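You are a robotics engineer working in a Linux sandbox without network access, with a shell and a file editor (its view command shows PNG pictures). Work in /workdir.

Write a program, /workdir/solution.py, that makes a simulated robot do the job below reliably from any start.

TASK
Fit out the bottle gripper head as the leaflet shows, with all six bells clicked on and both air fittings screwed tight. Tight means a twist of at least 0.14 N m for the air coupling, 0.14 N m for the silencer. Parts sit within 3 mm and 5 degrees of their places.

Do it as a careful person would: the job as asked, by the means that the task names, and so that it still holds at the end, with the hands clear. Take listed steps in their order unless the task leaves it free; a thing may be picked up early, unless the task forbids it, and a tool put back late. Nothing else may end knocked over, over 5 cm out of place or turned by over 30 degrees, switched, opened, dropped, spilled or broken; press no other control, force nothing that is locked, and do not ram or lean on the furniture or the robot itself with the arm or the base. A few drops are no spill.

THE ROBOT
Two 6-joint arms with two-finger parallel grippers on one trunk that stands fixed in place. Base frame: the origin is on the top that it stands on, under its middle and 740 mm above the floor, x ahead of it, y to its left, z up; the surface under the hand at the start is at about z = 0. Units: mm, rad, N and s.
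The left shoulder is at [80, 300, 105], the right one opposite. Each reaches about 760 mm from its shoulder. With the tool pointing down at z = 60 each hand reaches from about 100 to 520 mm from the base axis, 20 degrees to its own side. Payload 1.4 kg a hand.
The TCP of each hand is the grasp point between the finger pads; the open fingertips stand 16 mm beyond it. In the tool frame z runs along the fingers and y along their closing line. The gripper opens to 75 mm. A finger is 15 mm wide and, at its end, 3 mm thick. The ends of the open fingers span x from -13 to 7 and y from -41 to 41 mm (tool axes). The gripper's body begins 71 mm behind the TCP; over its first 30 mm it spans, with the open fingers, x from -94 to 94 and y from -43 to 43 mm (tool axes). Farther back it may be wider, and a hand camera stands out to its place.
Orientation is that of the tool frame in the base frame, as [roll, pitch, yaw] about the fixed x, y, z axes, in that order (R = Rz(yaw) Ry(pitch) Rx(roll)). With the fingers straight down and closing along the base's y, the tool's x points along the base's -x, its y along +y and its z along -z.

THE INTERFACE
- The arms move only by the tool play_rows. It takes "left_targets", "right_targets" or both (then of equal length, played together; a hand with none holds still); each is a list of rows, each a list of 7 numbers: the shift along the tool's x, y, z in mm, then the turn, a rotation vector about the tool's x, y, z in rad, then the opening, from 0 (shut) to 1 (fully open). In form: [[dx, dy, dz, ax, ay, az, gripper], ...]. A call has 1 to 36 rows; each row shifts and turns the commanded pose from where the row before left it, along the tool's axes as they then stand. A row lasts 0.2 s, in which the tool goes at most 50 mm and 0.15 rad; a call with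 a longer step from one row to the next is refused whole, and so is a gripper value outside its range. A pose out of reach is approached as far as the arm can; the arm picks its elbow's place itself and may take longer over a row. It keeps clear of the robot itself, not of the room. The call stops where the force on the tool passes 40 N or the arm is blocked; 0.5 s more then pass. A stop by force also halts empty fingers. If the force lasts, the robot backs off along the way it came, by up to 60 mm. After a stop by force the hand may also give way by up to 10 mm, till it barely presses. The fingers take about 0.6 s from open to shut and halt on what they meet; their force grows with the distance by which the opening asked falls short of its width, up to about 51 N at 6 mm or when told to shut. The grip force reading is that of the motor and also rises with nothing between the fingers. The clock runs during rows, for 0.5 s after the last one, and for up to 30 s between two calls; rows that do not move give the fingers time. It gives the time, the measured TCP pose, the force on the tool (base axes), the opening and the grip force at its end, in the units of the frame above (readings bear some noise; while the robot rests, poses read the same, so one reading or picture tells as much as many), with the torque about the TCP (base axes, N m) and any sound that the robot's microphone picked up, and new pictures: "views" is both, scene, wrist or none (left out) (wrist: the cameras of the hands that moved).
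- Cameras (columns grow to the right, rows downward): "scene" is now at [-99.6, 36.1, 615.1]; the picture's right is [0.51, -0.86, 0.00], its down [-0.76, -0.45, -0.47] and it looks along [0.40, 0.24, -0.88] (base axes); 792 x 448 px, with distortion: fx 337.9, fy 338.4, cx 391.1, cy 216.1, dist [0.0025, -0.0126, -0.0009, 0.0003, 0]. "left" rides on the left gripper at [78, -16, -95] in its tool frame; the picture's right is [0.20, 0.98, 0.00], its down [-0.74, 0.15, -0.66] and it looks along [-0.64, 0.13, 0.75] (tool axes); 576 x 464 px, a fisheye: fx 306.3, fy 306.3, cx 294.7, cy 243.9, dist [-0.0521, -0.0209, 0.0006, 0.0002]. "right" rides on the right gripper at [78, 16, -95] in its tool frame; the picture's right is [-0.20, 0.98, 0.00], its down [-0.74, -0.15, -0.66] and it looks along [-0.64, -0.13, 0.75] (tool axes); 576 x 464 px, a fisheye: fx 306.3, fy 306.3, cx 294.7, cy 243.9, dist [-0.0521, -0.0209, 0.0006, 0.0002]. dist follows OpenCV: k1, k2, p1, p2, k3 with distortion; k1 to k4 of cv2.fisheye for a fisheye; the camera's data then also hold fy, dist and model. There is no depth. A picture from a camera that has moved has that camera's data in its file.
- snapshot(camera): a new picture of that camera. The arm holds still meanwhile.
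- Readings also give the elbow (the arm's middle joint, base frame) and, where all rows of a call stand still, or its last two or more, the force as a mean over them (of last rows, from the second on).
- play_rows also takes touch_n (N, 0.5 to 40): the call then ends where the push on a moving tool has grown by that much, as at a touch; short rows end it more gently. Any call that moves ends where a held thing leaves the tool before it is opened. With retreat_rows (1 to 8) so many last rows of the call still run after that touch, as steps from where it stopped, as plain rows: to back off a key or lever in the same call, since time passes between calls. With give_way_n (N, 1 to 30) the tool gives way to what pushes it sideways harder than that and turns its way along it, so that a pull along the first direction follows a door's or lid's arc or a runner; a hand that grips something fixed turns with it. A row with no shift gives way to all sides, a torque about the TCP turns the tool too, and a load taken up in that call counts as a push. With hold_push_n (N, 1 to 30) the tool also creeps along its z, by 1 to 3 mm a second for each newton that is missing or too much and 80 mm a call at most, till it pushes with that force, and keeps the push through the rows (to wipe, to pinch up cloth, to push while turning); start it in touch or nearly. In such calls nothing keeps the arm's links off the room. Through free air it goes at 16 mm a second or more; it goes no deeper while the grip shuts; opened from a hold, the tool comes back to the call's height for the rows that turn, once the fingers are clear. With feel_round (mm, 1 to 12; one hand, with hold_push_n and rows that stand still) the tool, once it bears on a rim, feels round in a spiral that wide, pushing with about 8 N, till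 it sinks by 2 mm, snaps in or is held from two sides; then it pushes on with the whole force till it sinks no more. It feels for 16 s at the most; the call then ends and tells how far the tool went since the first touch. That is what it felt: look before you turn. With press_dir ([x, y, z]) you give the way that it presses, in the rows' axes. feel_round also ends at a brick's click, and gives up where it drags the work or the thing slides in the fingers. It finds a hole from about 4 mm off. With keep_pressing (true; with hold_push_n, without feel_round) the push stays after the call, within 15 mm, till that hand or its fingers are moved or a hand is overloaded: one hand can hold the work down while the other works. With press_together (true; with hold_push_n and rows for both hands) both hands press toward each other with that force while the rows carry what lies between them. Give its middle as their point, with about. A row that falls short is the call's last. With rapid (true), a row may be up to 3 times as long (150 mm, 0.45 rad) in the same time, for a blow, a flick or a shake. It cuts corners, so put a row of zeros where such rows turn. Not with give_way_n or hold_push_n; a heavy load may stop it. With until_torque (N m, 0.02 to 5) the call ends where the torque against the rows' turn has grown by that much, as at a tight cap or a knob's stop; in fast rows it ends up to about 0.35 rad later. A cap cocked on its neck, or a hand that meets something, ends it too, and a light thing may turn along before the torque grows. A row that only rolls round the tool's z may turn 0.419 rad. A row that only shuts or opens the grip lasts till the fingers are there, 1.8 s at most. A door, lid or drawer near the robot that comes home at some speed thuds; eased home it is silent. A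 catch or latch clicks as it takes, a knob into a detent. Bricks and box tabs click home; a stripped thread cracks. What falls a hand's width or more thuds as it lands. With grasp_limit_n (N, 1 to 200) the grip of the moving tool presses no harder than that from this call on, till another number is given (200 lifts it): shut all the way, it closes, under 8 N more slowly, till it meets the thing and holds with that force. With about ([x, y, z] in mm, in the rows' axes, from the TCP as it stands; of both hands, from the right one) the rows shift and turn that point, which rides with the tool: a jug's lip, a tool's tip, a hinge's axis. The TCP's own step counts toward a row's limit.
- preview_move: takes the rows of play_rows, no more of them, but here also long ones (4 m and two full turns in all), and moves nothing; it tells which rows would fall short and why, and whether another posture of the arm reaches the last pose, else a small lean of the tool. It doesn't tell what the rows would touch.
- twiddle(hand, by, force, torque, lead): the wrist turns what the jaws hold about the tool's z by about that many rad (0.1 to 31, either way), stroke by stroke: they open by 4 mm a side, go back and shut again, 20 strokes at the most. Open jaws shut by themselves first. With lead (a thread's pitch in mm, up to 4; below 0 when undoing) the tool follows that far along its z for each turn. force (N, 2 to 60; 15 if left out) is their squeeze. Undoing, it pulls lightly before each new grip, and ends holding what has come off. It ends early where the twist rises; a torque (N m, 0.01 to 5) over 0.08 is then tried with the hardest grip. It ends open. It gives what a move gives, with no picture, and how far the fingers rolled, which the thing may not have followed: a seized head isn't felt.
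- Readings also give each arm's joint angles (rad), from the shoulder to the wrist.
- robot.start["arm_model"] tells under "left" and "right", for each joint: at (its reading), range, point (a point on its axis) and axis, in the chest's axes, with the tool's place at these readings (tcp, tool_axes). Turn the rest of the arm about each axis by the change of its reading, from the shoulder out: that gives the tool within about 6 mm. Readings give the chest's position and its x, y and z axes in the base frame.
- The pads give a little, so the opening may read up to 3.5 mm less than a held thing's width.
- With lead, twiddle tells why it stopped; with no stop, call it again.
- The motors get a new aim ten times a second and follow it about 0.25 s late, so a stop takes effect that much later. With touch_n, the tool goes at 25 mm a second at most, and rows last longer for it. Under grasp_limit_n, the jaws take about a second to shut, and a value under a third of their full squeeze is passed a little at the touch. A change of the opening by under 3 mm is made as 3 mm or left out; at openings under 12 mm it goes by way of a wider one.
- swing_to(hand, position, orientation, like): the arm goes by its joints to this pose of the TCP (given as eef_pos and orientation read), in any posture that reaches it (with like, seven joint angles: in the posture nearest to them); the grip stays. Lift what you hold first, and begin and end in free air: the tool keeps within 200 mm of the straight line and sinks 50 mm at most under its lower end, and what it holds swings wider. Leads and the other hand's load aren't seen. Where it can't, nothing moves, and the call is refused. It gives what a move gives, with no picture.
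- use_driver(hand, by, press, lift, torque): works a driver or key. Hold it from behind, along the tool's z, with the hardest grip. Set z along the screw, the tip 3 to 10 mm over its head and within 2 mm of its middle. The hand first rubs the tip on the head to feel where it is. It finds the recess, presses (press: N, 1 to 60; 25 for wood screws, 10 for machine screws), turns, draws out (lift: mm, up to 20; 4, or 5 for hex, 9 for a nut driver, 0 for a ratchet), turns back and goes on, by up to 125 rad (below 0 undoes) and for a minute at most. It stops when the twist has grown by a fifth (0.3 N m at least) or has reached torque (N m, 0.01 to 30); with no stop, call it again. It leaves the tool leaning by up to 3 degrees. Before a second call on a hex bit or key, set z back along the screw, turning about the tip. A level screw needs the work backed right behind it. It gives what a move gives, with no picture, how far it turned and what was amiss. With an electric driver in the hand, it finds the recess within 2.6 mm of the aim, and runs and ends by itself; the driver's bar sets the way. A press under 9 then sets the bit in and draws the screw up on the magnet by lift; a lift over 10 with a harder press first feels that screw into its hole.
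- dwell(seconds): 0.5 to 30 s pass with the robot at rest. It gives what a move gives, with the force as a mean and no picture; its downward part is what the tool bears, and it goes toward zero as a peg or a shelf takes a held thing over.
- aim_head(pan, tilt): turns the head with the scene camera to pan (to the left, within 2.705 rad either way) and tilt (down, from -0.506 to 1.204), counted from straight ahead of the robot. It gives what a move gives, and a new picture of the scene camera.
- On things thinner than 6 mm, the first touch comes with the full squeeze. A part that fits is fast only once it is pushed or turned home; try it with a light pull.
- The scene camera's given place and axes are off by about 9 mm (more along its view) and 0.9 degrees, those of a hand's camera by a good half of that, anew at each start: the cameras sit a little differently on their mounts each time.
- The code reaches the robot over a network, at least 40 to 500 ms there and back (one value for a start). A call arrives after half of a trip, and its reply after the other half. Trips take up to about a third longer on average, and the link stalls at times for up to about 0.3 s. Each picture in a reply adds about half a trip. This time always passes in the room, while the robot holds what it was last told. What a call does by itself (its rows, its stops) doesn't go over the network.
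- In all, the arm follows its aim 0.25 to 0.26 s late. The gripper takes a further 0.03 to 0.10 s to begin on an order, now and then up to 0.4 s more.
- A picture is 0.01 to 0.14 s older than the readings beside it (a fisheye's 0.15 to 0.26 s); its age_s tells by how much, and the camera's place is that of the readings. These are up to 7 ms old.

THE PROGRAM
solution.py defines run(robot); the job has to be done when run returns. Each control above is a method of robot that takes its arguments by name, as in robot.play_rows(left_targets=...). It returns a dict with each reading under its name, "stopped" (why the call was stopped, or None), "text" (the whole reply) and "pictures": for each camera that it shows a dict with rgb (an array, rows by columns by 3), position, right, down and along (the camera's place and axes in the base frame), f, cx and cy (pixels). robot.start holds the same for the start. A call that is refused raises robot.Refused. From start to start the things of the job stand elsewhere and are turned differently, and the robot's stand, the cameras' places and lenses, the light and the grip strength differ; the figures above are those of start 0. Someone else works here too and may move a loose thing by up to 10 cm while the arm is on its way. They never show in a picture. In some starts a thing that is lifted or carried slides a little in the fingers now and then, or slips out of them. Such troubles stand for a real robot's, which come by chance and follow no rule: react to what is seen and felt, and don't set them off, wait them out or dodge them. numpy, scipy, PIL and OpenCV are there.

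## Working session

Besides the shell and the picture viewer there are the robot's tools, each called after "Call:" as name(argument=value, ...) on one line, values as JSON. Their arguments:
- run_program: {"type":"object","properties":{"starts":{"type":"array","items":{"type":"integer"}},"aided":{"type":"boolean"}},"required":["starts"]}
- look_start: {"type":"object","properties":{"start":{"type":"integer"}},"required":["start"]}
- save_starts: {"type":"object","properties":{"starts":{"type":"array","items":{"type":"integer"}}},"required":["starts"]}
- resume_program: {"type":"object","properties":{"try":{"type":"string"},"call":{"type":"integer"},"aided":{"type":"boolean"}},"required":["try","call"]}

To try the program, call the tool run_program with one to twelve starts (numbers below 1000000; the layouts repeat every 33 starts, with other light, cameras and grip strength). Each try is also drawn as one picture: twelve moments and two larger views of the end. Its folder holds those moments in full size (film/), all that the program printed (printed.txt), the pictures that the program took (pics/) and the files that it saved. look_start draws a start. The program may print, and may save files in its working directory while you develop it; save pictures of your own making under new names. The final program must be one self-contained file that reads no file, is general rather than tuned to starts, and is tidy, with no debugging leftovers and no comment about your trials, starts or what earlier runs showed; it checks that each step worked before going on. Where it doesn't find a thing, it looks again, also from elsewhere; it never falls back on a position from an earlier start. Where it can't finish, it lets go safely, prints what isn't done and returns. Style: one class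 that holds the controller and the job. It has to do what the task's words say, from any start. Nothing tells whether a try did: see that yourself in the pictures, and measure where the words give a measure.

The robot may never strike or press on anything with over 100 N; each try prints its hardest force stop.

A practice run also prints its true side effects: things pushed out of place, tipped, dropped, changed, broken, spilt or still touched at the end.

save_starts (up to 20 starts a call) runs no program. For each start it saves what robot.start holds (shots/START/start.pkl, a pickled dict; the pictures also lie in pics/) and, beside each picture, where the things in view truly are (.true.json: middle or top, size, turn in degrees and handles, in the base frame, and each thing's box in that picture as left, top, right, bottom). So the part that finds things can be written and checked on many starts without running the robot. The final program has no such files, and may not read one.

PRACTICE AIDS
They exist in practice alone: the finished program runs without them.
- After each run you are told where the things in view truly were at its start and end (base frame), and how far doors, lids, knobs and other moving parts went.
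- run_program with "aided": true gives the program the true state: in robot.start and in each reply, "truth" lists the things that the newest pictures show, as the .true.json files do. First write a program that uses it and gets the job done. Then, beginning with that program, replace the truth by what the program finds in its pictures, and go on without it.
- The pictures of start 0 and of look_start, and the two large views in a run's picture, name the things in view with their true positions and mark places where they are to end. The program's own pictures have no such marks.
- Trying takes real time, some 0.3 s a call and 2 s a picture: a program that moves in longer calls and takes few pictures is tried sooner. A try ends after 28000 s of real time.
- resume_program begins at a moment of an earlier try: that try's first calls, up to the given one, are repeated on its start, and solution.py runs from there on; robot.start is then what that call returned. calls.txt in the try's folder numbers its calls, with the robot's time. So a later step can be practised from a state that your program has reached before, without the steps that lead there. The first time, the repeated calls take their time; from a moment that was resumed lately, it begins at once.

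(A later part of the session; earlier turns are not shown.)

Call:
run_program(starts=[0,3,4,5,6,8])

```text
start 0: the program ran to its end; ended at 1701 s after 843 calls; force stops 1, the hardest at 43 N; side effects: neck coupling on the floor; picture: runs/016_start0/film.png
truly, at the start (base frame, mm): centring pin middle [262.0, 23.0, 18.0], turned -83.0 degrees; rubber sleeve middle [273.0, -50.0, 17.0], turned 67.0 degrees; centring pin middle [495.0, 17.0, 18.0], turned -34.0 degrees; rubber sleeve middle [159.0, 143.0, 17.0], turned 38.0 degrees; centring pin middle [371.0, -103.0, 18.0], turned 16.0 degrees; rubber sleeve middle [235.0, -135.0, 17.0], turned -9.0 degrees; centring pin middle [496.0, 157.0, 18.0], turned -106.0 degrees; rubber sleeve middle [416.0, 244.0, 17.0], turned 14.0 degrees; centring pin middle [358.0, 44.0, 18.0], turned 161.0 degrees; rubber sleeve middle [508.0, -55.0, 17.0], turned 129.0 degrees; centring pin middle [628.0, -50.0, 18.0], turned 151.0 degrees; rubber sleeve middle [308.0, -233.0, 17.0], turned 124.0 degrees; guide bell middle [69.0, 460.0, 25.0], turned 95.0 degrees; guide bell middle [439.0, 723.0, 25.0], turned 56.0 degrees; guide bell middle [243.0, 590.0, 25.0], turned 74.0 degrees; guide bell middle [351.0, 447.0, 25.0], turned 139.0 degrees
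truly, at the end (base frame, mm): rubber sleeve middle [346.0, 167.0, 56.0], turned 98.0 degrees; centring pin middle [264.0, 250.0, 52.0], turned -19.0 degrees; rubber sleeve middle [347.0, 250.0, 56.0], turned 88.0 degrees; centring pin middle [264.0, 168.0, 52.0], turned 47.0 degrees; rubber sleeve middle [347.0, 332.0, 56.0], turned 75.0 degrees; rubber sleeve middle [264.0, 250.0, 56.0], turned 14.0 degrees; rubber sleeve middle [264.0, 168.0, 56.0], turned 160.0 degrees; centring pin middle [264.0, 333.0, 52.0], turned -119.0 degrees; rubber sleeve middle [265.0, 332.0, 56.0], turned -118.0 degrees; guide bell middle [264.0, 168.0, 71.0], turned -43.0 degrees; guide bell middle [264.0, 332.0, 71.0], turned 12.0 degrees; guide bell middle [346.0, 332.0, 71.0], turned 14.0 degrees; guide bell middle [264.0, 250.0, 71.0], turned 49.0 degrees; guide bell middle [346.0, 250.0, 71.0], turned 132.0 degrees; guide bell middle [346.0, 167.0, 71.0], turned -58.0 degrees; silencer middle [483.0, 241.0, 14.0], turned -8.0 degrees
[844] 7 mishaps; on.py", line 1742, in f
    if _LOG[-1][3]['time'] > _CAP or _MISHAPS[0] > _MOST: raise KeyError('cap')
                                                          ^^^^^^^^^^^^^^^^^^^^^
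KeyError: 'cap'

start 3: the program ran to its end; ended at 1219 s after 669 calls; force stops 0; side effects: none; picture: runs/016_start3/film.png
truly, at the start (base frame, mm): centring pin middle [226.0, -556.0, 18.0], turned -33.0 degrees; rubber sleeve middle [112.0, -147.0, 17.0], turned -50.0 degrees; centring pin middle [417.0, -532.0, 18.0], turned -5.0 degrees; rubber sleeve middle [277.0, -460.0, 17.0], turned 0.0 degrees; centring pin middle [386.0, -244.0, 18.0], turned -90.0 degrees; rubber sleeve middle [339.0, -344.0, 17.0], turned -84.0 degrees; centring pin middle [482.0, -155.0, 18.0], turned -24.0 degrees; centring pin middle [548.0, -344.0, 18.0], turned 21.0 degrees; rubber sleeve middle [404.0, -76.0, 17.0], turned 142.0 degrees; centring pin middle [418.0, -318.0, 18.0], turned -161.0 degrees; rubber sleeve middle [509.0, -250.0, 17.0], turned 58.0 degrees; guide bell middle [291.0, 213.0, 25.0], turned 119.0 degrees; guide bell middle [475.0, 428.0, 25.0], turned 40.0 degrees; guide bell middle [226.0, 480.0, 25.0], turned -139.0 degrees; guide bell middle [103.0, 163.0, 25.0], turned -87.0 degrees; guide bell middle [463.0, 157.0, 25.0], turned -163.0 degrees
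truly, at the end (base frame, mm): rubber sleeve middle [347.0, -132.0, 56.0], turned -64.0 degrees; centring pin middle [264.0, 32.0, 52.0], turned 87.0 degrees; rubber sleeve middle [347.0, 33.0, 56.0], turned 90.0 degrees; centring pin middle [264.0, -50.0, 52.0], turned 0.0 degrees; rubber sleeve middle [264.0, 33.0, 56.0], turned -23.0 degrees; centring pin middle [347.0, -50.0, 52.0], turned -10.0 degrees; rubber sleeve middle [264.0, -133.0, 56.0], turned -144.0 degrees; centring pin middle [264.0, -133.0, 52.0], turned 66.0 degrees; rubber sleeve middle [264.0, -50.0, 56.0], turned -162.0 degrees; centring pin middle [346.0, 32.0, 52.0], turned -101.0 degrees; rubber sleeve middle [347.0, -50.0, 56.0], turned 59.0 degrees; guide bell middle [264.0, -133.0, 71.0], turned 74.0 degrees; guide bell middle [264.0, -50.0, 71.0], turned -35.0 degrees; guide bell middle [346.0, -133.0, 71.0], turned 116.0 degrees; guide bell middle [346.0, 33.0, 71.0], turned -117.0 degrees; guide bell middle [346.0, -50.0, 71.0], turned 167.0 degrees
[669] 2 mishaps; The head is fitted out.

start 4: the program ran to its end; ended at 1515 s after 766 calls; force stops 0; side effects: none; picture: runs/016_start4/film.png
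truly, at the start (base frame, mm): centring pin middle [309.0, -378.0, 18.0], turned -137.0 degrees; rubber sleeve middle [135.0, -231.0, 17.0], turned 1.0 degrees; centring pin middle [151.0, -109.0, 18.0], turned 92.0 degrees; rubber sleeve middle [513.0, -543.0, 17.0], turned -97.0 degrees; centring pin middle [377.0, -429.0, 18.0], turned 96.0 degrees; rubber sleeve middle [388.0, -542.0, 17.0], turned 15.0 degrees; centring pin middle [480.0, -420.0, 18.0], turned -40.0 degrees; rubber sleeve middle [489.0, -94.0, 17.0], turned 169.0 degrees; centring pin middle [409.0, -53.0, 18.0], turned 142.0 degrees; rubber sleeve middle [269.0, -455.0, 17.0], turned 119.0 degrees; centring pin middle [322.0, -285.0, 18.0], turned -7.0 degrees; rubber sleeve middle [144.0, -450.0, 17.0], turned -83.0 degrees; guide bell middle [320.0, 173.0, 25.0], turned -22.0 degrees; guide bell middle [121.0, -15.0, 25.0], turned 90.0 degrees; guide bell middle [507.0, 394.0, 25.0], turned 48.0 degrees; guide bell middle [116.0, 126.0, 25.0], turned -96.0 degrees
truly, at the end (base frame, mm): centring pin middle [347.0, -133.0, 52.0], turned -93.0 degrees; rubber sleeve middle [264.0, -51.0, 56.0], turned 16.0 degrees; centring pin middle [264.0, -50.0, 52.0], turned 77.0 degrees; rubber sleeve middle [263.0, -133.0, 56.0], turned -43.0 degrees; centring pin middle [346.0, -50.0, 52.0], turned 156.0 degrees; rubber sleeve middle [265.0, 32.0, 56.0], turned 121.0 degrees; centring pin middle [264.0, 32.0, 52.0], turned 33.0 degrees; rubber sleeve middle [347.0, -133.0, 56.0], turned -174.0 degrees; centring pin middle [263.0, -133.0, 52.0], turned 111.0 degrees; rubber sleeve middle [347.0, 33.0, 56.0], turned -151.0 degrees; centring pin middle [346.0, 32.0, 52.0], turned 38.0 degrees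; rubber sleeve middle [347.0, -50.0, 56.0], turned 20.0 degrees; guide bell middle [346.0, -133.0, 71.0], turned -51.0 degrees; guide bell middle [264.0, 32.0, 71.0], turned 123.0 degrees; guide bell middle [264.0, -50.0, 71.0], turned -28.0 degrees; guide bell middle [346.0, 33.0, 71.0], turned -123.0 degrees
[766] 3 mishaps; The head is fitted out.

start 5: the program ran to its end; ended at 414 s after 178 calls; force stops 4, the hardest at 58 N; side effects: none; picture: runs/016_start5/film.png
truly, at the start (base frame, mm): centring pin middle [217.0, -167.0, 18.0], turned -124.0 degrees; rubber sleeve middle [171.0, 92.0, 17.0], turned -107.0 degrees; centring pin middle [457.0, -11.0, 18.0], turned 122.0 degrees; rubber sleeve middle [330.0, -441.0, 17.0], turned 121.0 degrees; centring pin middle [342.0, -328.0, 18.0], turned -24.0 degrees; rubber sleeve middle [654.0, -252.0, 17.0], turned -176.0 degrees; centring pin middle [354.0, -222.0, 18.0], turned -21.0 degrees; rubber sleeve middle [248.0, -249.0, 17.0], turned 153.0 degrees; centring pin middle [445.0, -307.0, 18.0], turned -124.0 degrees; rubber sleeve middle [478.0, -163.0, 17.0], turned -95.0 degrees; centring pin middle [364.0, -128.0, 18.0], turned -150.0 degrees; rubber sleeve middle [468.0, -389.0, 17.0], turned 96.0 degrees; guide bell middle [463.0, 381.0, 25.0], turned -48.0 degrees; guide bell middle [95.0, 112.0, 25.0], turned 81.0 degrees; guide bell middle [274.0, 424.0, 25.0], turned -103.0 degrees; guide bell middle [424.0, 118.0, 25.0], turned 129.0 degrees
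truly, at the end (base frame, mm): centring pin middle [346.0, -32.0, 52.0], turned -124.0 degrees; rubber sleeve middle [171.0, 92.0, 17.0], turned -107.0 degrees; centring pin middle [264.0, 133.0, 52.0], turned 153.0 degrees; rubber sleeve middle [330.0, -441.0, 17.0], turned 121.0 degrees; centring pin middle [263.0, 50.0, 52.0], turned 51.0 degrees; rubber sleeve middle [654.0, -252.0, 17.0], turned -176.0 degrees; centring pin middle [347.0, 50.0, 52.0], turned 9.0 degrees; rubber sleeve middle [248.0, -249.0, 17.0], turned 153.0 degrees; centring pin middle [347.0, 133.0, 52.0], turned -63.0 degrees; rubber sleeve middle [478.0, -163.0, 17.0], turned -95.0 degrees; centring pin middle [369.0, -509.0, 18.0], turned -90.0 degrees; rubber sleeve middle [468.0, -389.0, 17.0], turned 96.0 degrees; guide bell middle [463.0, 381.0, 25.0], turned -48.0 degrees; guide bell middle [95.0, 112.0, 25.0], turned 81.0 degrees; guide bell middle [274.0, 424.0, 25.0], turned -103.0 degrees; guide bell middle [424.0, 118.0, 25.0], turned 129.0 degrees
[178] 2 mishaps; Not done: pin, sleeve, bell, coupling, silencer

start 6: the program ran to its end; ended at 917 s after 493 calls; force stops 1, the hardest at 51 N; side effects: none; picture: runs/016_start6/film.png
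truly, at the start (base frame, mm): centring pin middle [281.0, -260.0, 18.0], turned 99.0 degrees; rubber sleeve middle [127.0, -36.0, 17.0], turned 22.0 degrees; centring pin middle [354.0, -128.0, 18.0], turned 168.0 degrees; rubber sleeve middle [488.0, -81.0, 17.0], turned -81.0 degrees; centring pin middle [131.0, -199.0, 18.0], turned 105.0 degrees; rubber sleeve middle [362.0, -397.0, 17.0], turned -106.0 degrees; centring pin middle [500.0, -11.0, 18.0], turned 147.0 degrees; rubber sleeve middle [465.0, -431.0, 17.0], turned -5.0 degrees; centring pin middle [430.0, -251.0, 18.0], turned 50.0 degrees; rubber sleeve middle [577.0, -202.0, 17.0], turned -69.0 degrees; centring pin middle [180.0, -428.0, 18.0], turned 148.0 degrees; rubber sleeve middle [540.0, -309.0, 17.0], turned 123.0 degrees; guide bell middle [163.0, 127.0, 25.0], turned -163.0 degrees; guide bell middle [160.0, 219.0, 25.0], turned -147.0 degrees; guide bell middle [277.0, 580.0, 25.0], turned 61.0 degrees; guide bell middle [296.0, 442.0, 25.0], turned 76.0 degrees
truly, at the end (base frame, mm): rubber sleeve middle [264.0, -32.0, 56.0], turned -7.0 degrees; centring pin middle [264.0, -32.0, 52.0], turned -164.0 degrees; rubber sleeve middle [263.0, 133.0, 56.0], turned -50.0 degrees; rubber sleeve middle [264.0, 50.0, 56.0], turned -14.0 degrees; rubber sleeve middle [346.0, 133.0, 56.0], turned 73.0 degrees; centring pin middle [264.0, 133.0, 52.0], turned 110.0 degrees; rubber sleeve middle [346.0, -33.0, 56.0], turned -39.0 degrees; centring pin middle [264.0, 50.0, 52.0], turned -77.0 degrees; rubber sleeve middle [346.0, 50.0, 56.0], turned 168.0 degrees; guide bell middle [346.0, 50.0, 71.0], turned 167.0 degrees; guide bell middle [346.0, 133.0, 71.0], turned -148.0 degrees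; guide bell middle [277.0, 580.0, 25.0], turned 61.0 degrees; guide bell middle [263.0, 483.0, 27.0], turned 52.0 degrees; guide bell middle [346.0, -33.0, 71.0], turned 63.0 degrees; guide bell middle [220.0, 357.0, 25.0], turned 3.0 degrees; air coupling middle [413.0, 13.0, 14.0], turned -116.0 degrees
[494] 9 mishaps; on.py", line 1742, in f
    if _LOG[-1][3]['time'] > _CAP or _MISHAPS[0] > _MOST: raise KeyError('cap')
                                                          ^^^^^^^^^^^^^^^^^^^^^
KeyError: 'cap'

start 8: the program ran to its end; ended at 619 s after 329 calls; force stops 0; side effects: neck sleeve is still touched; picture: runs/016_start8/film.png
truly, at the start (base frame, mm): centring pin middle [164.0, -174.0, 18.0], turned -31.0 degrees; rubber sleeve middle [462.0, 134.0, 17.0], turned 165.0 degrees; centring pin middle [127.0, -94.0, 18.0], turned -32.0 degrees; rubber sleeve middle [354.0, -35.0, 17.0], turned -64.0 degrees; centring pin middle [265.0, -47.0, 18.0], turned 90.0 degrees; rubber sleeve middle [274.0, 26.0, 17.0], turned 121.0 degrees; centring pin middle [391.0, 52.0, 18.0], turned -88.0 degrees; rubber sleeve middle [369.0, -209.0, 17.0], turned 54.0 degrees; centring pin middle [523.0, -224.0, 18.0], turned -82.0 degrees; rubber sleeve middle [480.0, 32.0, 17.0], turned 95.0 degrees; centring pin middle [596.0, -26.0, 18.0], turned -135.0 degrees; rubber sleeve middle [134.0, 101.0, 17.0], turned -79.0 degrees; guide bell middle [446.0, 463.0, 25.0], turned 43.0 degrees; guide bell middle [119.0, 646.0, 25.0], turned 111.0 degrees; guide bell middle [575.0, 590.0, 25.0], turned 102.0 degrees; guide bell middle [448.0, 313.0, 25.0], turned -23.0 degrees
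truly, at the end (base frame, mm): centring pin middle [264.0, 250.0, 52.0], turned 28.0 degrees; rubber sleeve middle [346.0, 168.0, 56.0], turned 165.0 degrees; centring pin middle [347.0, 250.0, 52.0], turned 44.0 degrees; rubber sleeve middle [346.0, 250.0, 56.0], turned -17.0 degrees; centring pin middle [347.0, 332.0, 52.0], turned 166.0 degrees; rubber sleeve middle [270.0, 642.0, 121.0], turned -135.0 degrees; centring pin middle [347.0, 167.0, 52.0], turned -73.0 degrees; rubber sleeve middle [369.0, -209.0, 17.0], turned 54.0 degrees; centring pin middle [264.0, 168.0, 52.0], turned -37.0 degrees; rubber sleeve middle [480.0, 32.0, 17.0], turned 95.0 degrees; centring pin middle [264.0, 333.0, 52.0], turned -30.0 degrees; rubber sleeve middle [134.0, 101.0, 17.0], turned -79.0 degrees; guide bell middle [446.0, 463.0, 25.0], turned 43.0 degrees; guide bell middle [393.0, 693.0, 25.0], turned 47.0 degrees; guide bell middle [119.0, 646.0, 25.0], turned 111.0 degrees; guide bell middle [575.0, 590.0, 25.0], turned 102.0 degrees
[330] 9 mishaps; on.py", line 1742, in f
    if _LOG[-1][3]['time'] > _CAP or _MISHAPS[0] > _MOST: raise KeyError('cap')
                                                          ^^^^^^^^^^^^^^^^^^^^^
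KeyError: 'cap'
```

```bash
cd /workdir; wc -l runs/016*/say.txt; grep -h "!!\|stopped\|heard\|NOT\|cpu\|no plan" runs/016_start{0,3,4,5,6,8}/say.txt | cut -c1-190; cat runs/016_start3/printed.txt | tail -5
```

```text
   521 runs/016_start0/say.txt
   325 runs/016_start3/say.txt
   429 runs/016_start4/say.txt
    73 runs/016_start5/say.txt
   265 runs/016_start6/say.txt
   232 runs/016_start8/say.txt
  1845 total
[214] stopped: stopped in row 1 (left hand): the held thing left the tool; the commanded pose is now the measured one
[214] !! Trying again: the fingers missed a sleeve
[215] stopped: stopped in row 2 (left hand): the held thing left the tool; the commanded pose is now the measured one
[279] !! Trying again: a sleeve does not go in
[308] stopped: stopped in row 2 (left hand): the force on the tool passed its limit at 43 N (the readings are from after the stop); the commanded pose is now the mea
[308] !! Trying again: a move was stopped: stopped in row 2 (left hand): the force on the tool passed its limit at 43 N (the readings are from after the stop); the commanded pose is now the 
[355] !! Trying again: a sleeve does not go in
[374] stopped: stopped in row 2 (left hand): the held thing left the tool; the commanded pose is now the measured one
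[374] !! Trying again: a move was stopped: stopped in row 2 (left hand): the held thing left the tool; the commanded pose is now the measured one
[379] stopped: stopped in row 1 (left hand): the held thing left the tool; the commanded pose is now the measured one
[379] !! Trying again: a move was stopped: stopped in row 1 (left hand): the held thing left the tool; the commanded pose is now the measured one
[600] stopped: stopped in row 16 (left hand): the held thing left the tool; the commanded pose is now the measured one
[600] heard: thud
[600] !! Trying again: a swing was stopped: stopped in row 16 (left hand): the held thing left the tool; the commanded pose is now the measured one
[603] heard: thud
[643] coupling no plan, missing 1
[679] coupling no plan, missing 1
[717] coupling no plan, missing 1
[745] coupling no plan, missing 1
[786] coupling no plan, missing 1
[828] coupling no plan, missing 1
[844] !! Traceback (most recent call last):
[844] cpu 128 wall 2593 sim 1701
[172] !! Trying again: a sleeve has slid too far in the fingers
[262] stopped: stopped in row 4 (right hand): it sank and bears again, or is held from two sides; the commanded pose is now the measured one
stopped in row 4 (right hand): it sank and bears again, or is held from two sides; the commanded pose is now the measured one
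[273] stopped: stopped in row 1 (right hand): the held thing left the tool; the commanded pose is now the measured one
[273] !! Trying again: a move was stopped: stopped in row 1 (right hand): the held thing left the tool; the commanded pose is now the measured one
[559] stopped: stopped in row 7 (right hand): the torque grew by the amount asked; the commanded pose is now the measured one
[654] stopped: stopped in row 7 (right hand): the torque grew by the amount asked; the commanded pose is now the measured one
[669] !! The head is fitted out.
[669] cpu 62 wall 2043 sim 1219
[206] !! Trying again: a sleeve does not go in
[295] !! Trying again: a sleeve does not go in
[547] stopped: stopped in row 4 (left hand): the arm was blocked (forearm on something outside); the commanded pose is now the measured one
[588] stopped: stopped in row 15 (right hand): the held thing left the tool; the commanded pose is now the measured one
[588] heard: thud
[588] !! Trying again: a swing was stopped: stopped in row 15 (right hand): the held thing left the tool; the commanded pose is now the measured one
[648] stopped: stopped in row 7 (right hand): the torque grew by the amount asked; the commanded pose is now the measured one
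[712] stopped: stopped in row 4 (right hand): it sank and bears again, or is held from two sides; the commanded pose is now the measured one
stopped in row 4 (right hand): it sank and bears again, or is held from two sides; the commanded pose is now the measured one
[755] stopped: stopped in row 7 (right hand): the torque grew by the amount asked; the commanded pose is now the measured one
[766] !! The head is fitted out.
[766] cpu 88 wall 2409 sim 1515
[163] stopped: stopped in row 2 (right hand): the force on the tool passed its limit at 58 N (the readings are from after the stop); the commanded pose is now the me
[163] !! Trying again: a move was stopped: stopped in row 2 (right hand): the force on the tool passed its limit at 58 N (the readings are from after the stop); the commanded pose is now the
[165] stopped: stopped in row 2 (right hand): the force on the tool passed its limit at 49 N (the readings are from after the stop); the commanded pose is now the me
[166] stopped: stopped in row 3 (right hand): the force on the tool passed its limit at 55 N (the readings are from after the stop); the commanded pose is now the me
[166] !! Trying again: a move was stopped: stopped in row 3 (right hand): the force on the tool passed its limit at 55 N (the readings are from after the stop); the commanded pose is now the
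[168] stopped: stopped in row 2 (right hand): the force on the tool passed its limit at 53 N (the readings are from after the stop); the commanded pose is now the me
[178] !! Not done: pin, sleeve, bell, coupling, silencer
[178] cpu 92 wall 641 sim 413
[165] stopped: stopped in row 2 (right hand): the force on the tool passed its limit at 51 N (the readings are from after the stop); the commanded pose is now the me
[165] !! Trying again: a move was stopped: stopped in row 2 (right hand): the force on the tool passed its limit at 51 N (the readings are from after the stop); the commanded pose is now the
[266] stopped: stopped in row 1 (right hand): the held thing left the tool; the commanded pose is now the measured one
[266] !! Trying again: a move was stopped: stopped in row 1 (right hand): the held thing left the tool; the commanded pose is now the measured one
[267] stopped: stopped in row 2 (right hand): the held thing left the tool; the commanded pose is now the measured one
[268] stopped: stopped in row 1 (right hand): the held thing left the tool; the commanded pose is now the measured one
[270] stopped: stopped in row 2 (right hand): the held thing left the tool; the commanded pose is now the measured one
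[270] !! Trying again: a swing was stopped: stopped in row 2 (right hand): the held thing left the tool; the commanded pose is now the measured one
[272] stopped: stopped in row 2 (right hand): the held thing left the tool; the commanded pose is now the measured one
[272] !! Trying again: a swing was stopped: stopped in row 2 (right hand): the held thing left the tool; the commanded pose is now the measured one
[275] stopped: stopped in row 2 (right hand): the held thing left the tool; the commanded pose is now the measured one
[275] !! Trying again: a move was stopped: stopped in row 2 (right hand): the held thing left the tool; the commanded pose is now the measured one
[280] stopped: stopped in row 1 (right hand): the held thing left the tool; the commanded pose is now the measured one
[304] !! Trying again: a sleeve has slid too far in the fingers
[322] stopped: stopped in row 1 (right hand): the held thing left the tool; the commanded pose is now the measured one
[322] !! Trying again: a move was stopped: stopped in row 1 (right hand): the held thing left the tool; the commanded pose is now the measured one
[343] stopped: stopped in row 3 (right hand): the held thing left the tool; the commanded pose is now the measured one
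[343] !! Trying again: a swing was stopped: stopped in row 3 (right hand): the held thing left the tool; the commanded pose is now the measured one
[493] stopped: stopped in row 4 (left hand): the held thing left the tool; the commanded pose is now the measured one
[493] !! Trying again: a move was stopped: stopped in row 4 (left hand): the held thing left the tool; the commanded pose is now the measured one
[494] !! Traceback (most recent call last):
[494] cpu 89 wall 1486 sim 917
[228] !! Trying again: a sleeve does not go in
[248] stopped: stopped in row 3 (left hand): the held thing left the tool; the commanded pose is now the measured one
[248] !! Trying again: a swing was stopped: stopped in row 3 (left hand): the held thing left the tool; the commanded pose is now the measured one
[285] stopped: stopped in row 4 (left hand): it sank and bears again, or is held from two sides; the commanded pose is now the measured one
stopped in row 4 (left hand): it sank and bears again, or is held from two sides; the commanded pose is now the measured one
[304] stopped: stopped in row 2 (left hand): the held thing left the tool; the commanded pose is now the measured one
[304] !! Trying again: a move was stopped: stopped in row 2 (left hand): the held thing left the tool; the commanded pose is now the measured one
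[305] stopped: stopped in row 2 (left hand): the held thing left the tool; the commanded pose is now the measured one
[311] stopped: stopped in row 2 (left hand): the held thing left the tool; the commanded pose is now the measured one
[311] !! Trying again: a move was stopped: stopped in row 2 (left hand): the held thing left the tool; the commanded pose is now the measured one
[312] stopped: stopped in row 1 (left hand): the held thing left the tool; the commanded pose is now the measured one
[315] stopped: stopped in row 1 (left hand): the held thing left the tool; the commanded pose is now the measured one
[315] !! Trying again: a swing was stopped: stopped in row 1 (left hand): the held thing left the tool; the commanded pose is now the measured one
[318] stopped: stopped in row 2 (left hand): the held thing left the tool; the commanded pose is now the measured one
[318] !! Trying again: a move was stopped: stopped in row 2 (left hand): the held thing left the tool; the commanded pose is now the measured one
[320] stopped: stopped in row 1 (left hand): the held thing left the tool; the commanded pose is now the measured one
[322] stopped: stopped in row 1 (left hand): the held thing left the tool; the commanded pose is now the measured one
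[322] !! Trying again: a swing was stopped: stopped in row 1 (left hand): the held thing left the tool; the commanded pose is now the measured one
[323] stopped: stopped in row 2 (left hand): the held thing left the tool; the commanded pose is now the measured one
[325] stopped: stopped in row 2 (left hand): the held thing left the tool; the commanded pose is now the measured one
[325] !! Trying again: a move was stopped: stopped in row 2 (left hand): the held thing left the tool; the commanded pose is now the measured one
[329] stopped: stopped in row 2 (left hand): the held thing left the tool; the commanded pose is now the measured one
[329] !! Trying again: a move was stopped: stopped in row 2 (left hand): the held thing left the tool; the commanded pose is now the measured one
[330] !! Traceback (most recent call last):
[330] cpu 49 wall 1094 sim 619
[669] 2 mishaps; The head is fitted out.
```

```bash
cd /workdir && awk '/coupling (left|right) cost/{f=1} f' runs/016_start3/say.txt | cut -c1-170
```

```text
[466] coupling right cost 59.5 [422.   6.  12.] 90 -> [ 277. -588.   21.] lean 0 t 828.1
[469]   pick (0.9, array([-1.56,  1.53,  0.9 ]))
[472]   grip 26.1 49.9 [-0.55  0.92  0.43]
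[477]   held [0.8, 0.8] [-0.5   0.02 -0.38  0.   -0.04  0.1 ]
[479]    down off [ 0.2 -0.1 -1.1] [0.  0.  0.1] F [-0.6, 0.6, 0.1] Mz 0.01 w 26.1 50.4  T
[481] coupling right cost 15.2 [ 289. -582.   12.] 90 -> [171. -85.  22.] lean 38 t 856.9
[485]   pick (0.99, array([-0.65,  2.19, -0.28]))
[488]   grip 25.7 50.1 [0.59 0.48 1.45]
[493]   held [0.62, 0.66] [-0.43 -0.06 -0.38  0.04  0.04  0.05]
[495]    down off [ 0.9 -2.1  0.2] [-0.7 -0.2  0.3] F [-0.4, -0.6, 2.9] Mz 0.01 w 25.7 49.8  
[497] coupling right cost -6.5 [172. -86.   0.] 0 -> [  0. 146.   0.] lean 20 t 887.5
[501]   pick (0.93, array([ 0.33,  3.15, -1.4 ]))
[504]   grip 25.7 50.3 [-0.28  0.59  0.  ]
[509]   plate [ 0.52 -0.77  0.77]
[509]   held [0.53, 0.56] [-0.6   0.02 -0.4   0.02  0.01 -0.01]
[511]    over off [0.7 0.  0.7] [ 0.3 -0.   0.2] F [1.8, 3.0, 0.6] Mz -0.02 w 25.7 50.2  
[512]    lower off [-0.5  1.3  6.1] [0.2 0.2 0.3] F [-0.3, 0.5, -0.2] Mz -0.04 w 25.7 49.9  
[512]   stroke -0.132 -2.112
[515]    stroke 0.0 off [-0.2  0.5  4.3] [0.1 0.1 0.6] F [0.4, 1.3, 8.0] Mz 0.05 w 25.7 21.1  
[520]    stroke 2.1 off [-0.8  0.6  4.3] [0.3 0.7 0.6] F [0.3, 0.6, 0.1] Mz -0.01 w 25.7 19.6  
[524]    stroke 4.1 off [-1.9  1.2  1.5] [0.2 0.7 0.4] F [-1.4, -2.9, 0.5] Mz 0.05 w 26.1 18.3  
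[531]    stroke 6.0 off [-1.9  1.3  1.9] [0.2 0.5 0.3] F [-1.2, -3.4, 0.2] Mz 0.02 w 26.1 19.0  
[536]    stroke 8.0 off [-1.1  0.7  1.9] [0.4 0.4 0.8] F [-0.7, -2.3, 0.7] Mz 0.04 w 26.1 18.2  
[540]    stroke 10.0 off [-1.9  1.   0.5] [0.1 0.8 0.4] F [-2.3, -2.5, -0.5] Mz 0.06 w 25.7 19.7  
[544]    stroke 12.0 off [-1.4  0.8 -0.3] [0.5 0.7 0.5] F [-1.7, -3.0, -0.2] Mz 0.04 w 26.1 18.2  
[549]    stroke 13.9 off [-1.6  1.1 -0.2] [0.1 0.6 0.4] F [-0.5, -3.4, -0.4] Mz 0.02 w 26.1 18.9  
[553]    stroke 15.9 off [-1.4  1.2  0.2] [0.  0.3 0.4] F [-1.6, -4.7, -1.7] Mz 0.05 w 26.1 18.6  
[559] stopped: stopped in row 7 (right hand): the torque grew by the amount asked; the commanded pose is now the measured one
[559]    stroke 17.9 off [-0.5 -2.7  0.2] [ 0.2  0.4 67.8] F [0.9, 0.6, 0.5] Mz -0.07 w 25.7 18.2  T
[574]   twists [0.16 0.11 0.12 0.14 0.17 0.22 0.22 0.29 0.23 0.22 0.22 0.17]
[577]   sits (0.97, array([ 0.27,  0.01,  0.69,  0.1 , -0.09, -0.  ]))
[579] silencer left cost 17.6 [196. 303.  13.] 90 -> [170. -34.  20.] lean 35 t 1040.3
[582]   pick (0.9, array([-0.15, -0.64, -0.19]))
[585]   grip 25.7 49.8 [-0.83  0.24  0.2 ]
[590]   held [0.55, 0.61] [ 0.45  0.32 -0.91 -0.07  0.15  0.11]
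[592]    down off [ 0.3 -1.8 -0.7] [-0.8 -0.4  0.2] F [1.0, -0.2, 2.9] Mz -0.04 w 25.7 50.5  
[596] silencer right cost -1.7 [172. -38.   0.] 0 -> [   0. -146.    0.] lean 20 t 1073.9
[599]   pick (0.97, array([-0.22,  3.22, -2.17]))
[602]   grip 25.4 49.8 [ 0.84  1.02 -0.21]
[607]   plate [-0.36 -0.07 -0.14]
[607]   held [0.52, 0.6] [-0.33 -0.05 -1.64 -0.29  0.53  0.1 ]
[609]    over off [0.4 0.4 2. ] [-0.1 -0.2  0.2] F [0.2, -0.9, 0.6] Mz 0.01 w 25.4 49.5  
[610]    lower off [0.4 1.1 5.2] [ 0.1 -0.4 -0.1] F [1.1, -0.4, 0.8] Mz 0.0 w 25.4 50.0  T
[610]   stroke -0.132 -2.112
[613]    stroke 0.0 off [ 1.  -0.9  3.6] [-0.1  0.1  0.2] F [-1.5, -0.8, 4.9] Mz 0.02 w 25.7 21.5  
[617]    stroke 2.1 off [0.8 0.1 3. ] [ 0.3 -0.3  0.3] F [-0.6, -0.2, 2.3] Mz 0.01 w 26.1 17.8  
[622]    stroke 4.1 off [0.2 0.5 2.9] [-0.  -0.3  0.7] F [-0.4, -1.7, 1.8] Mz 0.03 w 26.1 18.1  
[626]    stroke 6.1 off [0.7 0.1 2.6] [-0.3 -0.3  0.6] F [-0.3, -1.2, 3.4] Mz 0.03 w 26.1 18.0  
[631]    stroke 8.0 off [0.5 0.5 1.9] [ 0.  -0.2  0.5] F [-0.9, -2.2, -0.3] Mz 0.04 w 25.7 18.9  
[636]    stroke 10.0 off [0.5 0.1 1.7] [0.1 0.  0.6] F [0.6, -0.3, 4.8] Mz 0.08 w 25.7 18.8  
[641]    stroke 12.0 off [0.6 0.1 0.9] [-0.1  0.1  0.7] F [-3.0, -1.3, 0.4] Mz 0.03 w 26.1 18.4  
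[645]    stroke 13.9 off [0.3 0.1 0.8] [ 0.3 -0.2  0.6] F [-0.5, -0.5, 0.8] Mz 0.03 w 26.1 18.3  
[650]    stroke 15.9 off [ 0.3 -0.1  0.9] [ 0.3 -0.2  0.4] F [-0.7, -2.8, 0.7] Mz 0.04 w 25.7 18.7  
[654] stopped: stopped in row 7 (right hand): the torque grew by the amount asked; the commanded pose is now the measured one
[654]    stroke 17.9 off [ 0.6 -3.5  0.7] [ 0.2 -0.5 69.9] F [0.1, 0.8, 1.1] Mz -0.14 w 25.7 18.2  T
[664]   twists [0.21 0.06 0.18 0.21 0.2  0.33 0.29]
[667]   sits (0.86, array([ 0.22,  0.13,  0.28, -0.24, -0.21,  0.  ]))
[669] !! The head is fitted out.
[669] cpu 62 wall 2043 sim 1219
```

```bash
cd /workdir && grep -h "grip 2[789]\|grip 3" runs/016*/say.txt | awk '{printf "%s/%s ", $3,$4}'; echo; awk -F'[][]' '$2>=195 && $2<=385' runs/016_start0/say.txt | cut -c1-150
```

```text
28.2/2.7 28.5/0.1 28.2/3.0 28.3/3.3 28.3/2.6 28.3/3.1 28.0/2.1 28.0/2.6 28.5/3.0 28.5/2.8 28.1/3.2 28.5/3.4 28.1/3.1 28.1/3.0 28.1/3.3 28.1/2.9 28.4/2.6 28.4/2.9 28.4/2.4 27.0/4.4 28.1/2.8 28.1/2.9 28.4/2.2 28.2/3.0 28.2/3.0 28.6/2.4 28.1/3.1 28.1/2.4 28.4/2.9 28.1/2.7 28.2/2.6 28.2/3.2 28.6/4.4 28.6/4.2 28.2/2.6 
[198]   plate [ 0.07 -0.31 -0.09]
[198]   held [0.74, 0.89] [ 1.25 -0.24 -2.14  0.19 -0.15 -0.1 ]
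[200]    over off [ 1.1 -0.2  0.2] [ 0.2  0.1 -0.2] F [0.2, 0.7, -0.1] Mz -0.03 w 26.9 3.3  
[201]    lower off [-3.6  0.5  8.3] [0.3 0.9 0. ] F [-0.1, 0.1, 1.7] Mz 0.03 w 34.6 43.0  
[202]    lower off [-3.8  0.4  5.7] [0.2 0.8 0. ] F [-0.5, 0.7, -0.4] Mz 0.0 w 36.0 51.0  T
[203]    lower off [-3.8  0.2  5.2] [ 0.2  0.8 -0.1] F [-2.2, 0.8, 0.0] Mz 0.05 w 36.0 50.6  T
[204] ght_elbow: [52.0, -317.0, 368.8]
left joints allow a turn about the tool's z of: [2.094, -2.269]
[204]    felt off [-3.8  0.2  2.3] [ 0.  -0.8 -0.1] F [1.3, 0.0, 8.1] Mz 0.02 w 36.0 50.8  
[207]   sits (0.74, array([ 0.35, -0.52,  0.32, -0.1 ,  0.36,  0.  ]))
[207] sleeve left cost -7.4 [425. 246.  -1.] 0 -> [41.26 82.52  0.  ] lean 9 t 390.3
[211]   pick (0.88, array([-0.16, -0.53,  1.21]))
[214] stopped: stopped in row 1 (left hand): the held thing left the tool; the commanded pose is now the measured one
[214]   grip 28.5 0.1 [-0.41  0.36  0.39]
[214] !! Trying again: the fingers missed a sleeve
[215] stopped: stopped in row 2 (left hand): the held thing left the tool; the commanded pose is now the measured one
[219] sleeve right cost -10.1 [518. -54.  -2.] 0 -> [-41.26 -82.52   0.  ] lean 29 t 410.3
[222]   pick (0.94, array([-2.79, -1.45,  2.96]))
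[227]   grip 28.2 3.0 [-0.29  0.5   1.14]
[232]   plate [ 0.56 -0.24  0.4 ]
[232]   held [0.88, 0.91] [-0.35  0.44 -0.   -0.   -0.01  0.13]
[235]    over off [-0.3 -0.9 -2.8] [-0.3  0.1 -0.2] F [0.3, 2.2, 1.5] Mz -0.01 w 28.2 3.1  
[236]    lower off [-0.7 -0.4 11.4] [-0.2  0.1 -0.1] F [0.3, 1.4, 0.3] Mz 0.01 w 32.6 25.9  
[237]    lower off [-0.3  0.3  0.6] [-0.1  0.1  0.2] F [-0.3, -0.4, 0.3] Mz -0.04 w 36.3 50.9  
[240]   sits (0.72, array([ 0.03, -0.03,  0.22,  0.49,  0.04,  0.  ]))
[242] sleeve left cost -6.5 [ 244. -135.   -1.] 0 -> [41.26 82.52  0.  ] lean 20 t 450.6
[245]   pick (0.88, array([-1.34,  0.79,  1.43]))
[248]   grip 28.3 3.3 [-1.11  0.52 -0.19]
[253]   plate [0.03 0.16 0.01]
[253]   held [0.84, 0.91] [ 0.98 -0.2  -0.68  0.05 -0.2  -0.23]
[255]    over off [ 0.3 -0.   0.6] [-0.1 -0.2 -0.2] F [-0.9, 0.5, 0.1] Mz -0.01 w 28.3 2.7  
[256]    lower off [-4.9 -2.1 13. ] [-0.3  1.1 -0.5] F [-2.2, 0.5, 0.7] Mz -0.02 w 34.7 35.5  T
[257]    lower off [-4.9 -1.1 11.3] [ 0.   1.  -0.2] F [0.8, 0.5, 0.4] Mz -0.01 w 35.8 51.1  T
[258]    lower off [-5.1 -1.  11.1] [ 0.1  0.7 -0.2] F [0.0, -0.3, 1.4] Mz -0.02 w 35.8 51.1  T
[259] ight_elbow: [52.0, -318.1, 368.8]
[259]    felt off [-5.7 -0.2  9.5] [ 0.5 -0.3 -0.6] F [-1.5, -0.1, 7.6] Mz -0.1 w 35.8 50.8  
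[261]   plate [-0.08  0.09  0.32]
[261]   held [0.38, 0.7] [  3.44  -0.44  -4.51  -0.31 -15.94   0.08]
[263]   plate [-0.18 -0.41 -0.11]
[263]   held [0.71, 0.73] [ 0.17 -0.11 -0.26 -0.08 -0.06 -0.  ]
[265]    over off [0.7 0.8 1.3] [0.1 0.1 0.3] F [0.9, -0.3, 0.0] Mz -0.03 w 35.8 51.1  
[266]    lower off [-1.9 -0.8 10.2] [0.1 0.3 0.1] F [0.8, 0.6, 1.3] Mz 0.0 w 35.8 51.2  
[267]    lower off [-2.1 -0.6  4.6] [0.1 0.5 0.1] F [-1.7, -0.2, -0.2] Mz -0.05 w 35.8 51.1  T
[268]    lower off [-2.2 -0.5  4.7] [0.1 0.2 0.1] F [0.2, 0.6, 0.1] Mz 0.05 w 35.8 51.0  T
[269] right_elbow: [52.0, -318.1, 368.8]
[269]    felt off [-1.6 -1.2  4. ] [ 0.6  1.5 -0.1] F [-0.1, 0.4, 9.5] Mz -0.03 w 35.8 51.4  
[271]   plate [-0.   -0.46  0.18]
[271]   held [0.71, 0.76] [ 0.11 -0.04 -0.16 -0.16 -0.09  0.01]
[273]    over off [-0.4 -0.2  1.7] [-0.   0.   0.1] F [-1.1, -0.8, 0.0] Mz 0.0 w 35.8 50.8  
[274]    lower off [-0.6 -0.7 23.6] [-0.1  0.1  0.1] F [-0.2, 0.0, 0.4] Mz 0.03 w 35.8 51.2  T
[275]    lower off [-2.1 -0.  20.7] [-0.   0.6  0.1] F [-0.2, -0.4, -1.2] Mz 0.01 w 35.8 51.1  T
[276]    lower off [-3.1 -0.1  4.6] [-0.   0.5 -0. ] F [-0.6, 0.3, -0.4] Mz 0.01 w 35.8 51.4  T
[277]    lower off [-3.2 -0.1  4.5] [-0.   0.5 -0. ] F [-1.1, -0.8, 0.3] Mz 0.0 w 35.8 50.9  T
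[278] ight_elbow: [52.0, -318.1, 368.8]
[278]    felt off [-3.5 -0.5  3.3] [ 0.1  0.3 -0.3] F [0.9, -0.1, 9.3] Mz 0.0 w 35.8 50.9  
[279] !! Trying again: a sleeve does not go in
[285]   held [0.72, 0.79] [ 0.07 -0.05 -0.71 -0.01 -1.07  0.01]
[287]    down off [0.4 0.2 6.8] [0.3 0.1 0.2] F [-0.7, 1.6, -0.1] Mz -0.04 w 35.8 50.9  T
[289] sleeve left cost -7.4 [228.  -8.   0.] 0 -> [41.26 82.52  0.  ] lean 9 t 565.6
[293]   pick (0.99, array([ 0.6 , -3.  , -0.39]))
[296]   grip 28.3 2.6 [0.34 0.07 0.42]
[301]   plate [-0.02  0.64  0.14]
[301]   held [0.71, 0.93] [ 1.9  -0.44 -2.99 -0.03 -0.65  0.02]
[303]    over off [ 0.2 -0.1  0.7] [-0.   0.2 -0.2] F [0.4, -0.5, 0.6] Mz 0.01 w 28.2 2.9  
[304]    lower off [-4.2 -0.8 14.4] [-0.4  1.3 -0.3] F [-0.8, 0.2, -0.9] Mz -0.05 w 34.7 35.6  T
[305]    lower off [-3.8 -0.6 11.5] [-0.2  1.  -0.3] F [2.0, 0.9, -1.4] Mz -0.02 w 35.8 51.1  T
[306]    lower off [-3.8 -0.9 11.1] [-0.3  0.9 -0.3] F [-0.1, -1.1, -0.6] Mz -0.02 w 35.8 50.8  T
[307] ight_elbow: [52.0, -318.1, 368.8]
[307]    felt off [-4.5 -0.5  7.9] [ 0.3 -1.4 -0.2] F [0.9, -0.7, 7.8] Mz 0.02 w 35.8 50.8  
[308] stopped: stopped in row 2 (left hand): the force on the tool passed its limit at 43 N (the readings are from after the stop); the commanded pose
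[308] !! Trying again: a move was stopped: stopped in row 2 (left hand): the force on the tool passed its limit at 43 N (the readings are from after t
[314]   held [0.53, 0.62] [ 1.75 -0.2  -1.74 -0.14 -9.    0.  ]
[316]    down off [-0.   0.5  4.4] [-0.1 -0.   0.1] F [0.4, -0.7, -0.1] Mz 0.0 w 35.7 50.8  T
[318] sleeve left cost -7.4 [254. -11.   0.] 0 -> [41.26 82.52  0.  ] lean 9 t 619.7
[322]   pick (0.93, array([ 0.61, -2.75, -0.52]))
[326]   grip 28.3 3.1 [-0.56 -0.14 -0.14]
[331]   plate [-0.07  0.8   0.33]
[331]   held [0.72, 0.89] [ 2.58 -0.53 -1.12 -0.01 -1.87  0.12]
[333]    over off [-0.8 -0.4  1.7] [-0.1  0.1 -0.3] F [-0.9, 0.2, 0.1] Mz 0.01 w 28.2 2.4  
[334]    lower off [-5.2 -0.8 11.8] [-0.2  1.1  0. ] F [-0.7, -1.5, 2.4] Mz -0.02 w 35.0 51.2  T
[335]    lower off [-5.4 -0.6 11.5] [-0.1  0.8  0. ] F [0.3, -0.4, 2.3] Mz 0.03 w 35.5 50.9  T
[336] t joints allow a turn about the tool's z of: [1.92, -2.269]
[336]    felt off [-5.9 -0.5  9.2] [-0.  -1.2  0.1] F [3.0, -1.0, 10.7] Mz -0.01 w 35.5 50.9  
[338]   plate [ 0.01 -0.04  0.32]
[338]   held [0.52, 0.65] [ 2.2  -0.3  -2.33 -0.07 -9.5   0.  ]
[340]   plate [-0.79 -0.41 -0.01]
[340]   held [0.65, 0.67] [ 0.16 -0.05 -0.2  -0.04 -0.13  0.01]
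[342]    over off [-0.3  0.9  1.3] [-0.   0.1  0.1] F [-0.8, 0.0, 0.6] Mz -0.03 w 35.5 51.3  
[343]    lower off [ 0.4 -0.  24.6] [0.1 0.1 0. ] F [-2.7, -0.1, -0.4] Mz 0.04 w 35.5 51.5  T
[344]    lower off [-2.  -0.7  5. ] [-0.   0.4  0. ] F [-0.1, -0.1, 2.9] Mz 0.02 w 35.5 50.6  T
[345]    lower off [-2.1 -0.7  5.6] [-0.   0.4  0. ] F [-1.8, -0.2, 0.0] Mz 0.03 w 35.5 50.4  T
[346] eft joints allow a turn about the tool's z of: [1.92, -2.269]
[346]    felt off [-1.5  0.9  4.4] [-0.1  0.8  0.1] F [-1.3, -1.3, 7.5] Mz -0.04 w 35.5 51.0  
[348]   plate [-0.8   0.86  0.53]
[348]   held [0.63, 0.64] [ 0.18 -0.06 -0.26 -0.07 -0.2   0.  ]
[350]    over off [-0.9 -0.5  1.5] [ 0.1  0.  -0.1] F [2.2, -0.1, 0.2] Mz -0.01 w 35.5 50.5  
[351]    lower off [-0.2 -0.9 23.6] [ 0.1 -0.1 -0.2] F [-1.2, -0.1, -1.5] Mz -0.02 w 35.5 50.9  T
[352]    lower off [-1.7 -0.7  5.2] [-0.1  0.4  0. ] F [-0.2, -0.1, -0.2] Mz 0.0 w 35.5 51.0  T
[353]    lower off [-1.9 -0.9  5.6] [-0.1  0.3  0. ] F [-0.9, 0.6, -0.2] Mz 0.0 w 35.5 51.1  T
[354] eft joints allow a turn about the tool's z of: [1.92, -2.269]
[354]    felt off [-1.1 -0.   4.2] [-0.   1.4 -0.1] F [-3.6, -1.6, 5.9] Mz -0.01 w 35.5 50.8  
[355] !! Trying again: a sleeve does not go in
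[361]   held [0.65, 0.69] [-0.02 -0.16 -0.25 -0.12 -0.38 -0.01]
[363]    down off [0.2 0.8 6.3] [-0.3 -0.1  0.1] F [0.8, -1.2, 2.5] Mz -0.04 w 35.5 51.3  T
[365] sleeve left cost -7.4 [229.  -9.   0.] 0 -> [41.26 82.52  0.  ] lean 9 t 728.2
[369]   pick (0.97, array([ 1.39, -2.45, -0.22]))
[372]   grip 28.0 2.1 [0.19 1.2  1.2 ]
[374] stopped: stopped in row 2 (left hand): the held thing left the tool; the commanded pose is now the measured one
[374] !! Trying again: a move was stopped: stopped in row 2 (left hand): the held thing left the tool; the commanded pose is now the measured one
[379] stopped: stopped in row 1 (left hand): the held thing left the tool; the commanded pose is now the measured one
[379] !! Trying again: a move was stopped: stopped in row 1 (left hand): the held thing left the tool; the commanded pose is now the measured one
[384]   held [0.69, 0.82] [ 1.29 -0.47 -1.76 -0.08 -1.2   0.08]
```

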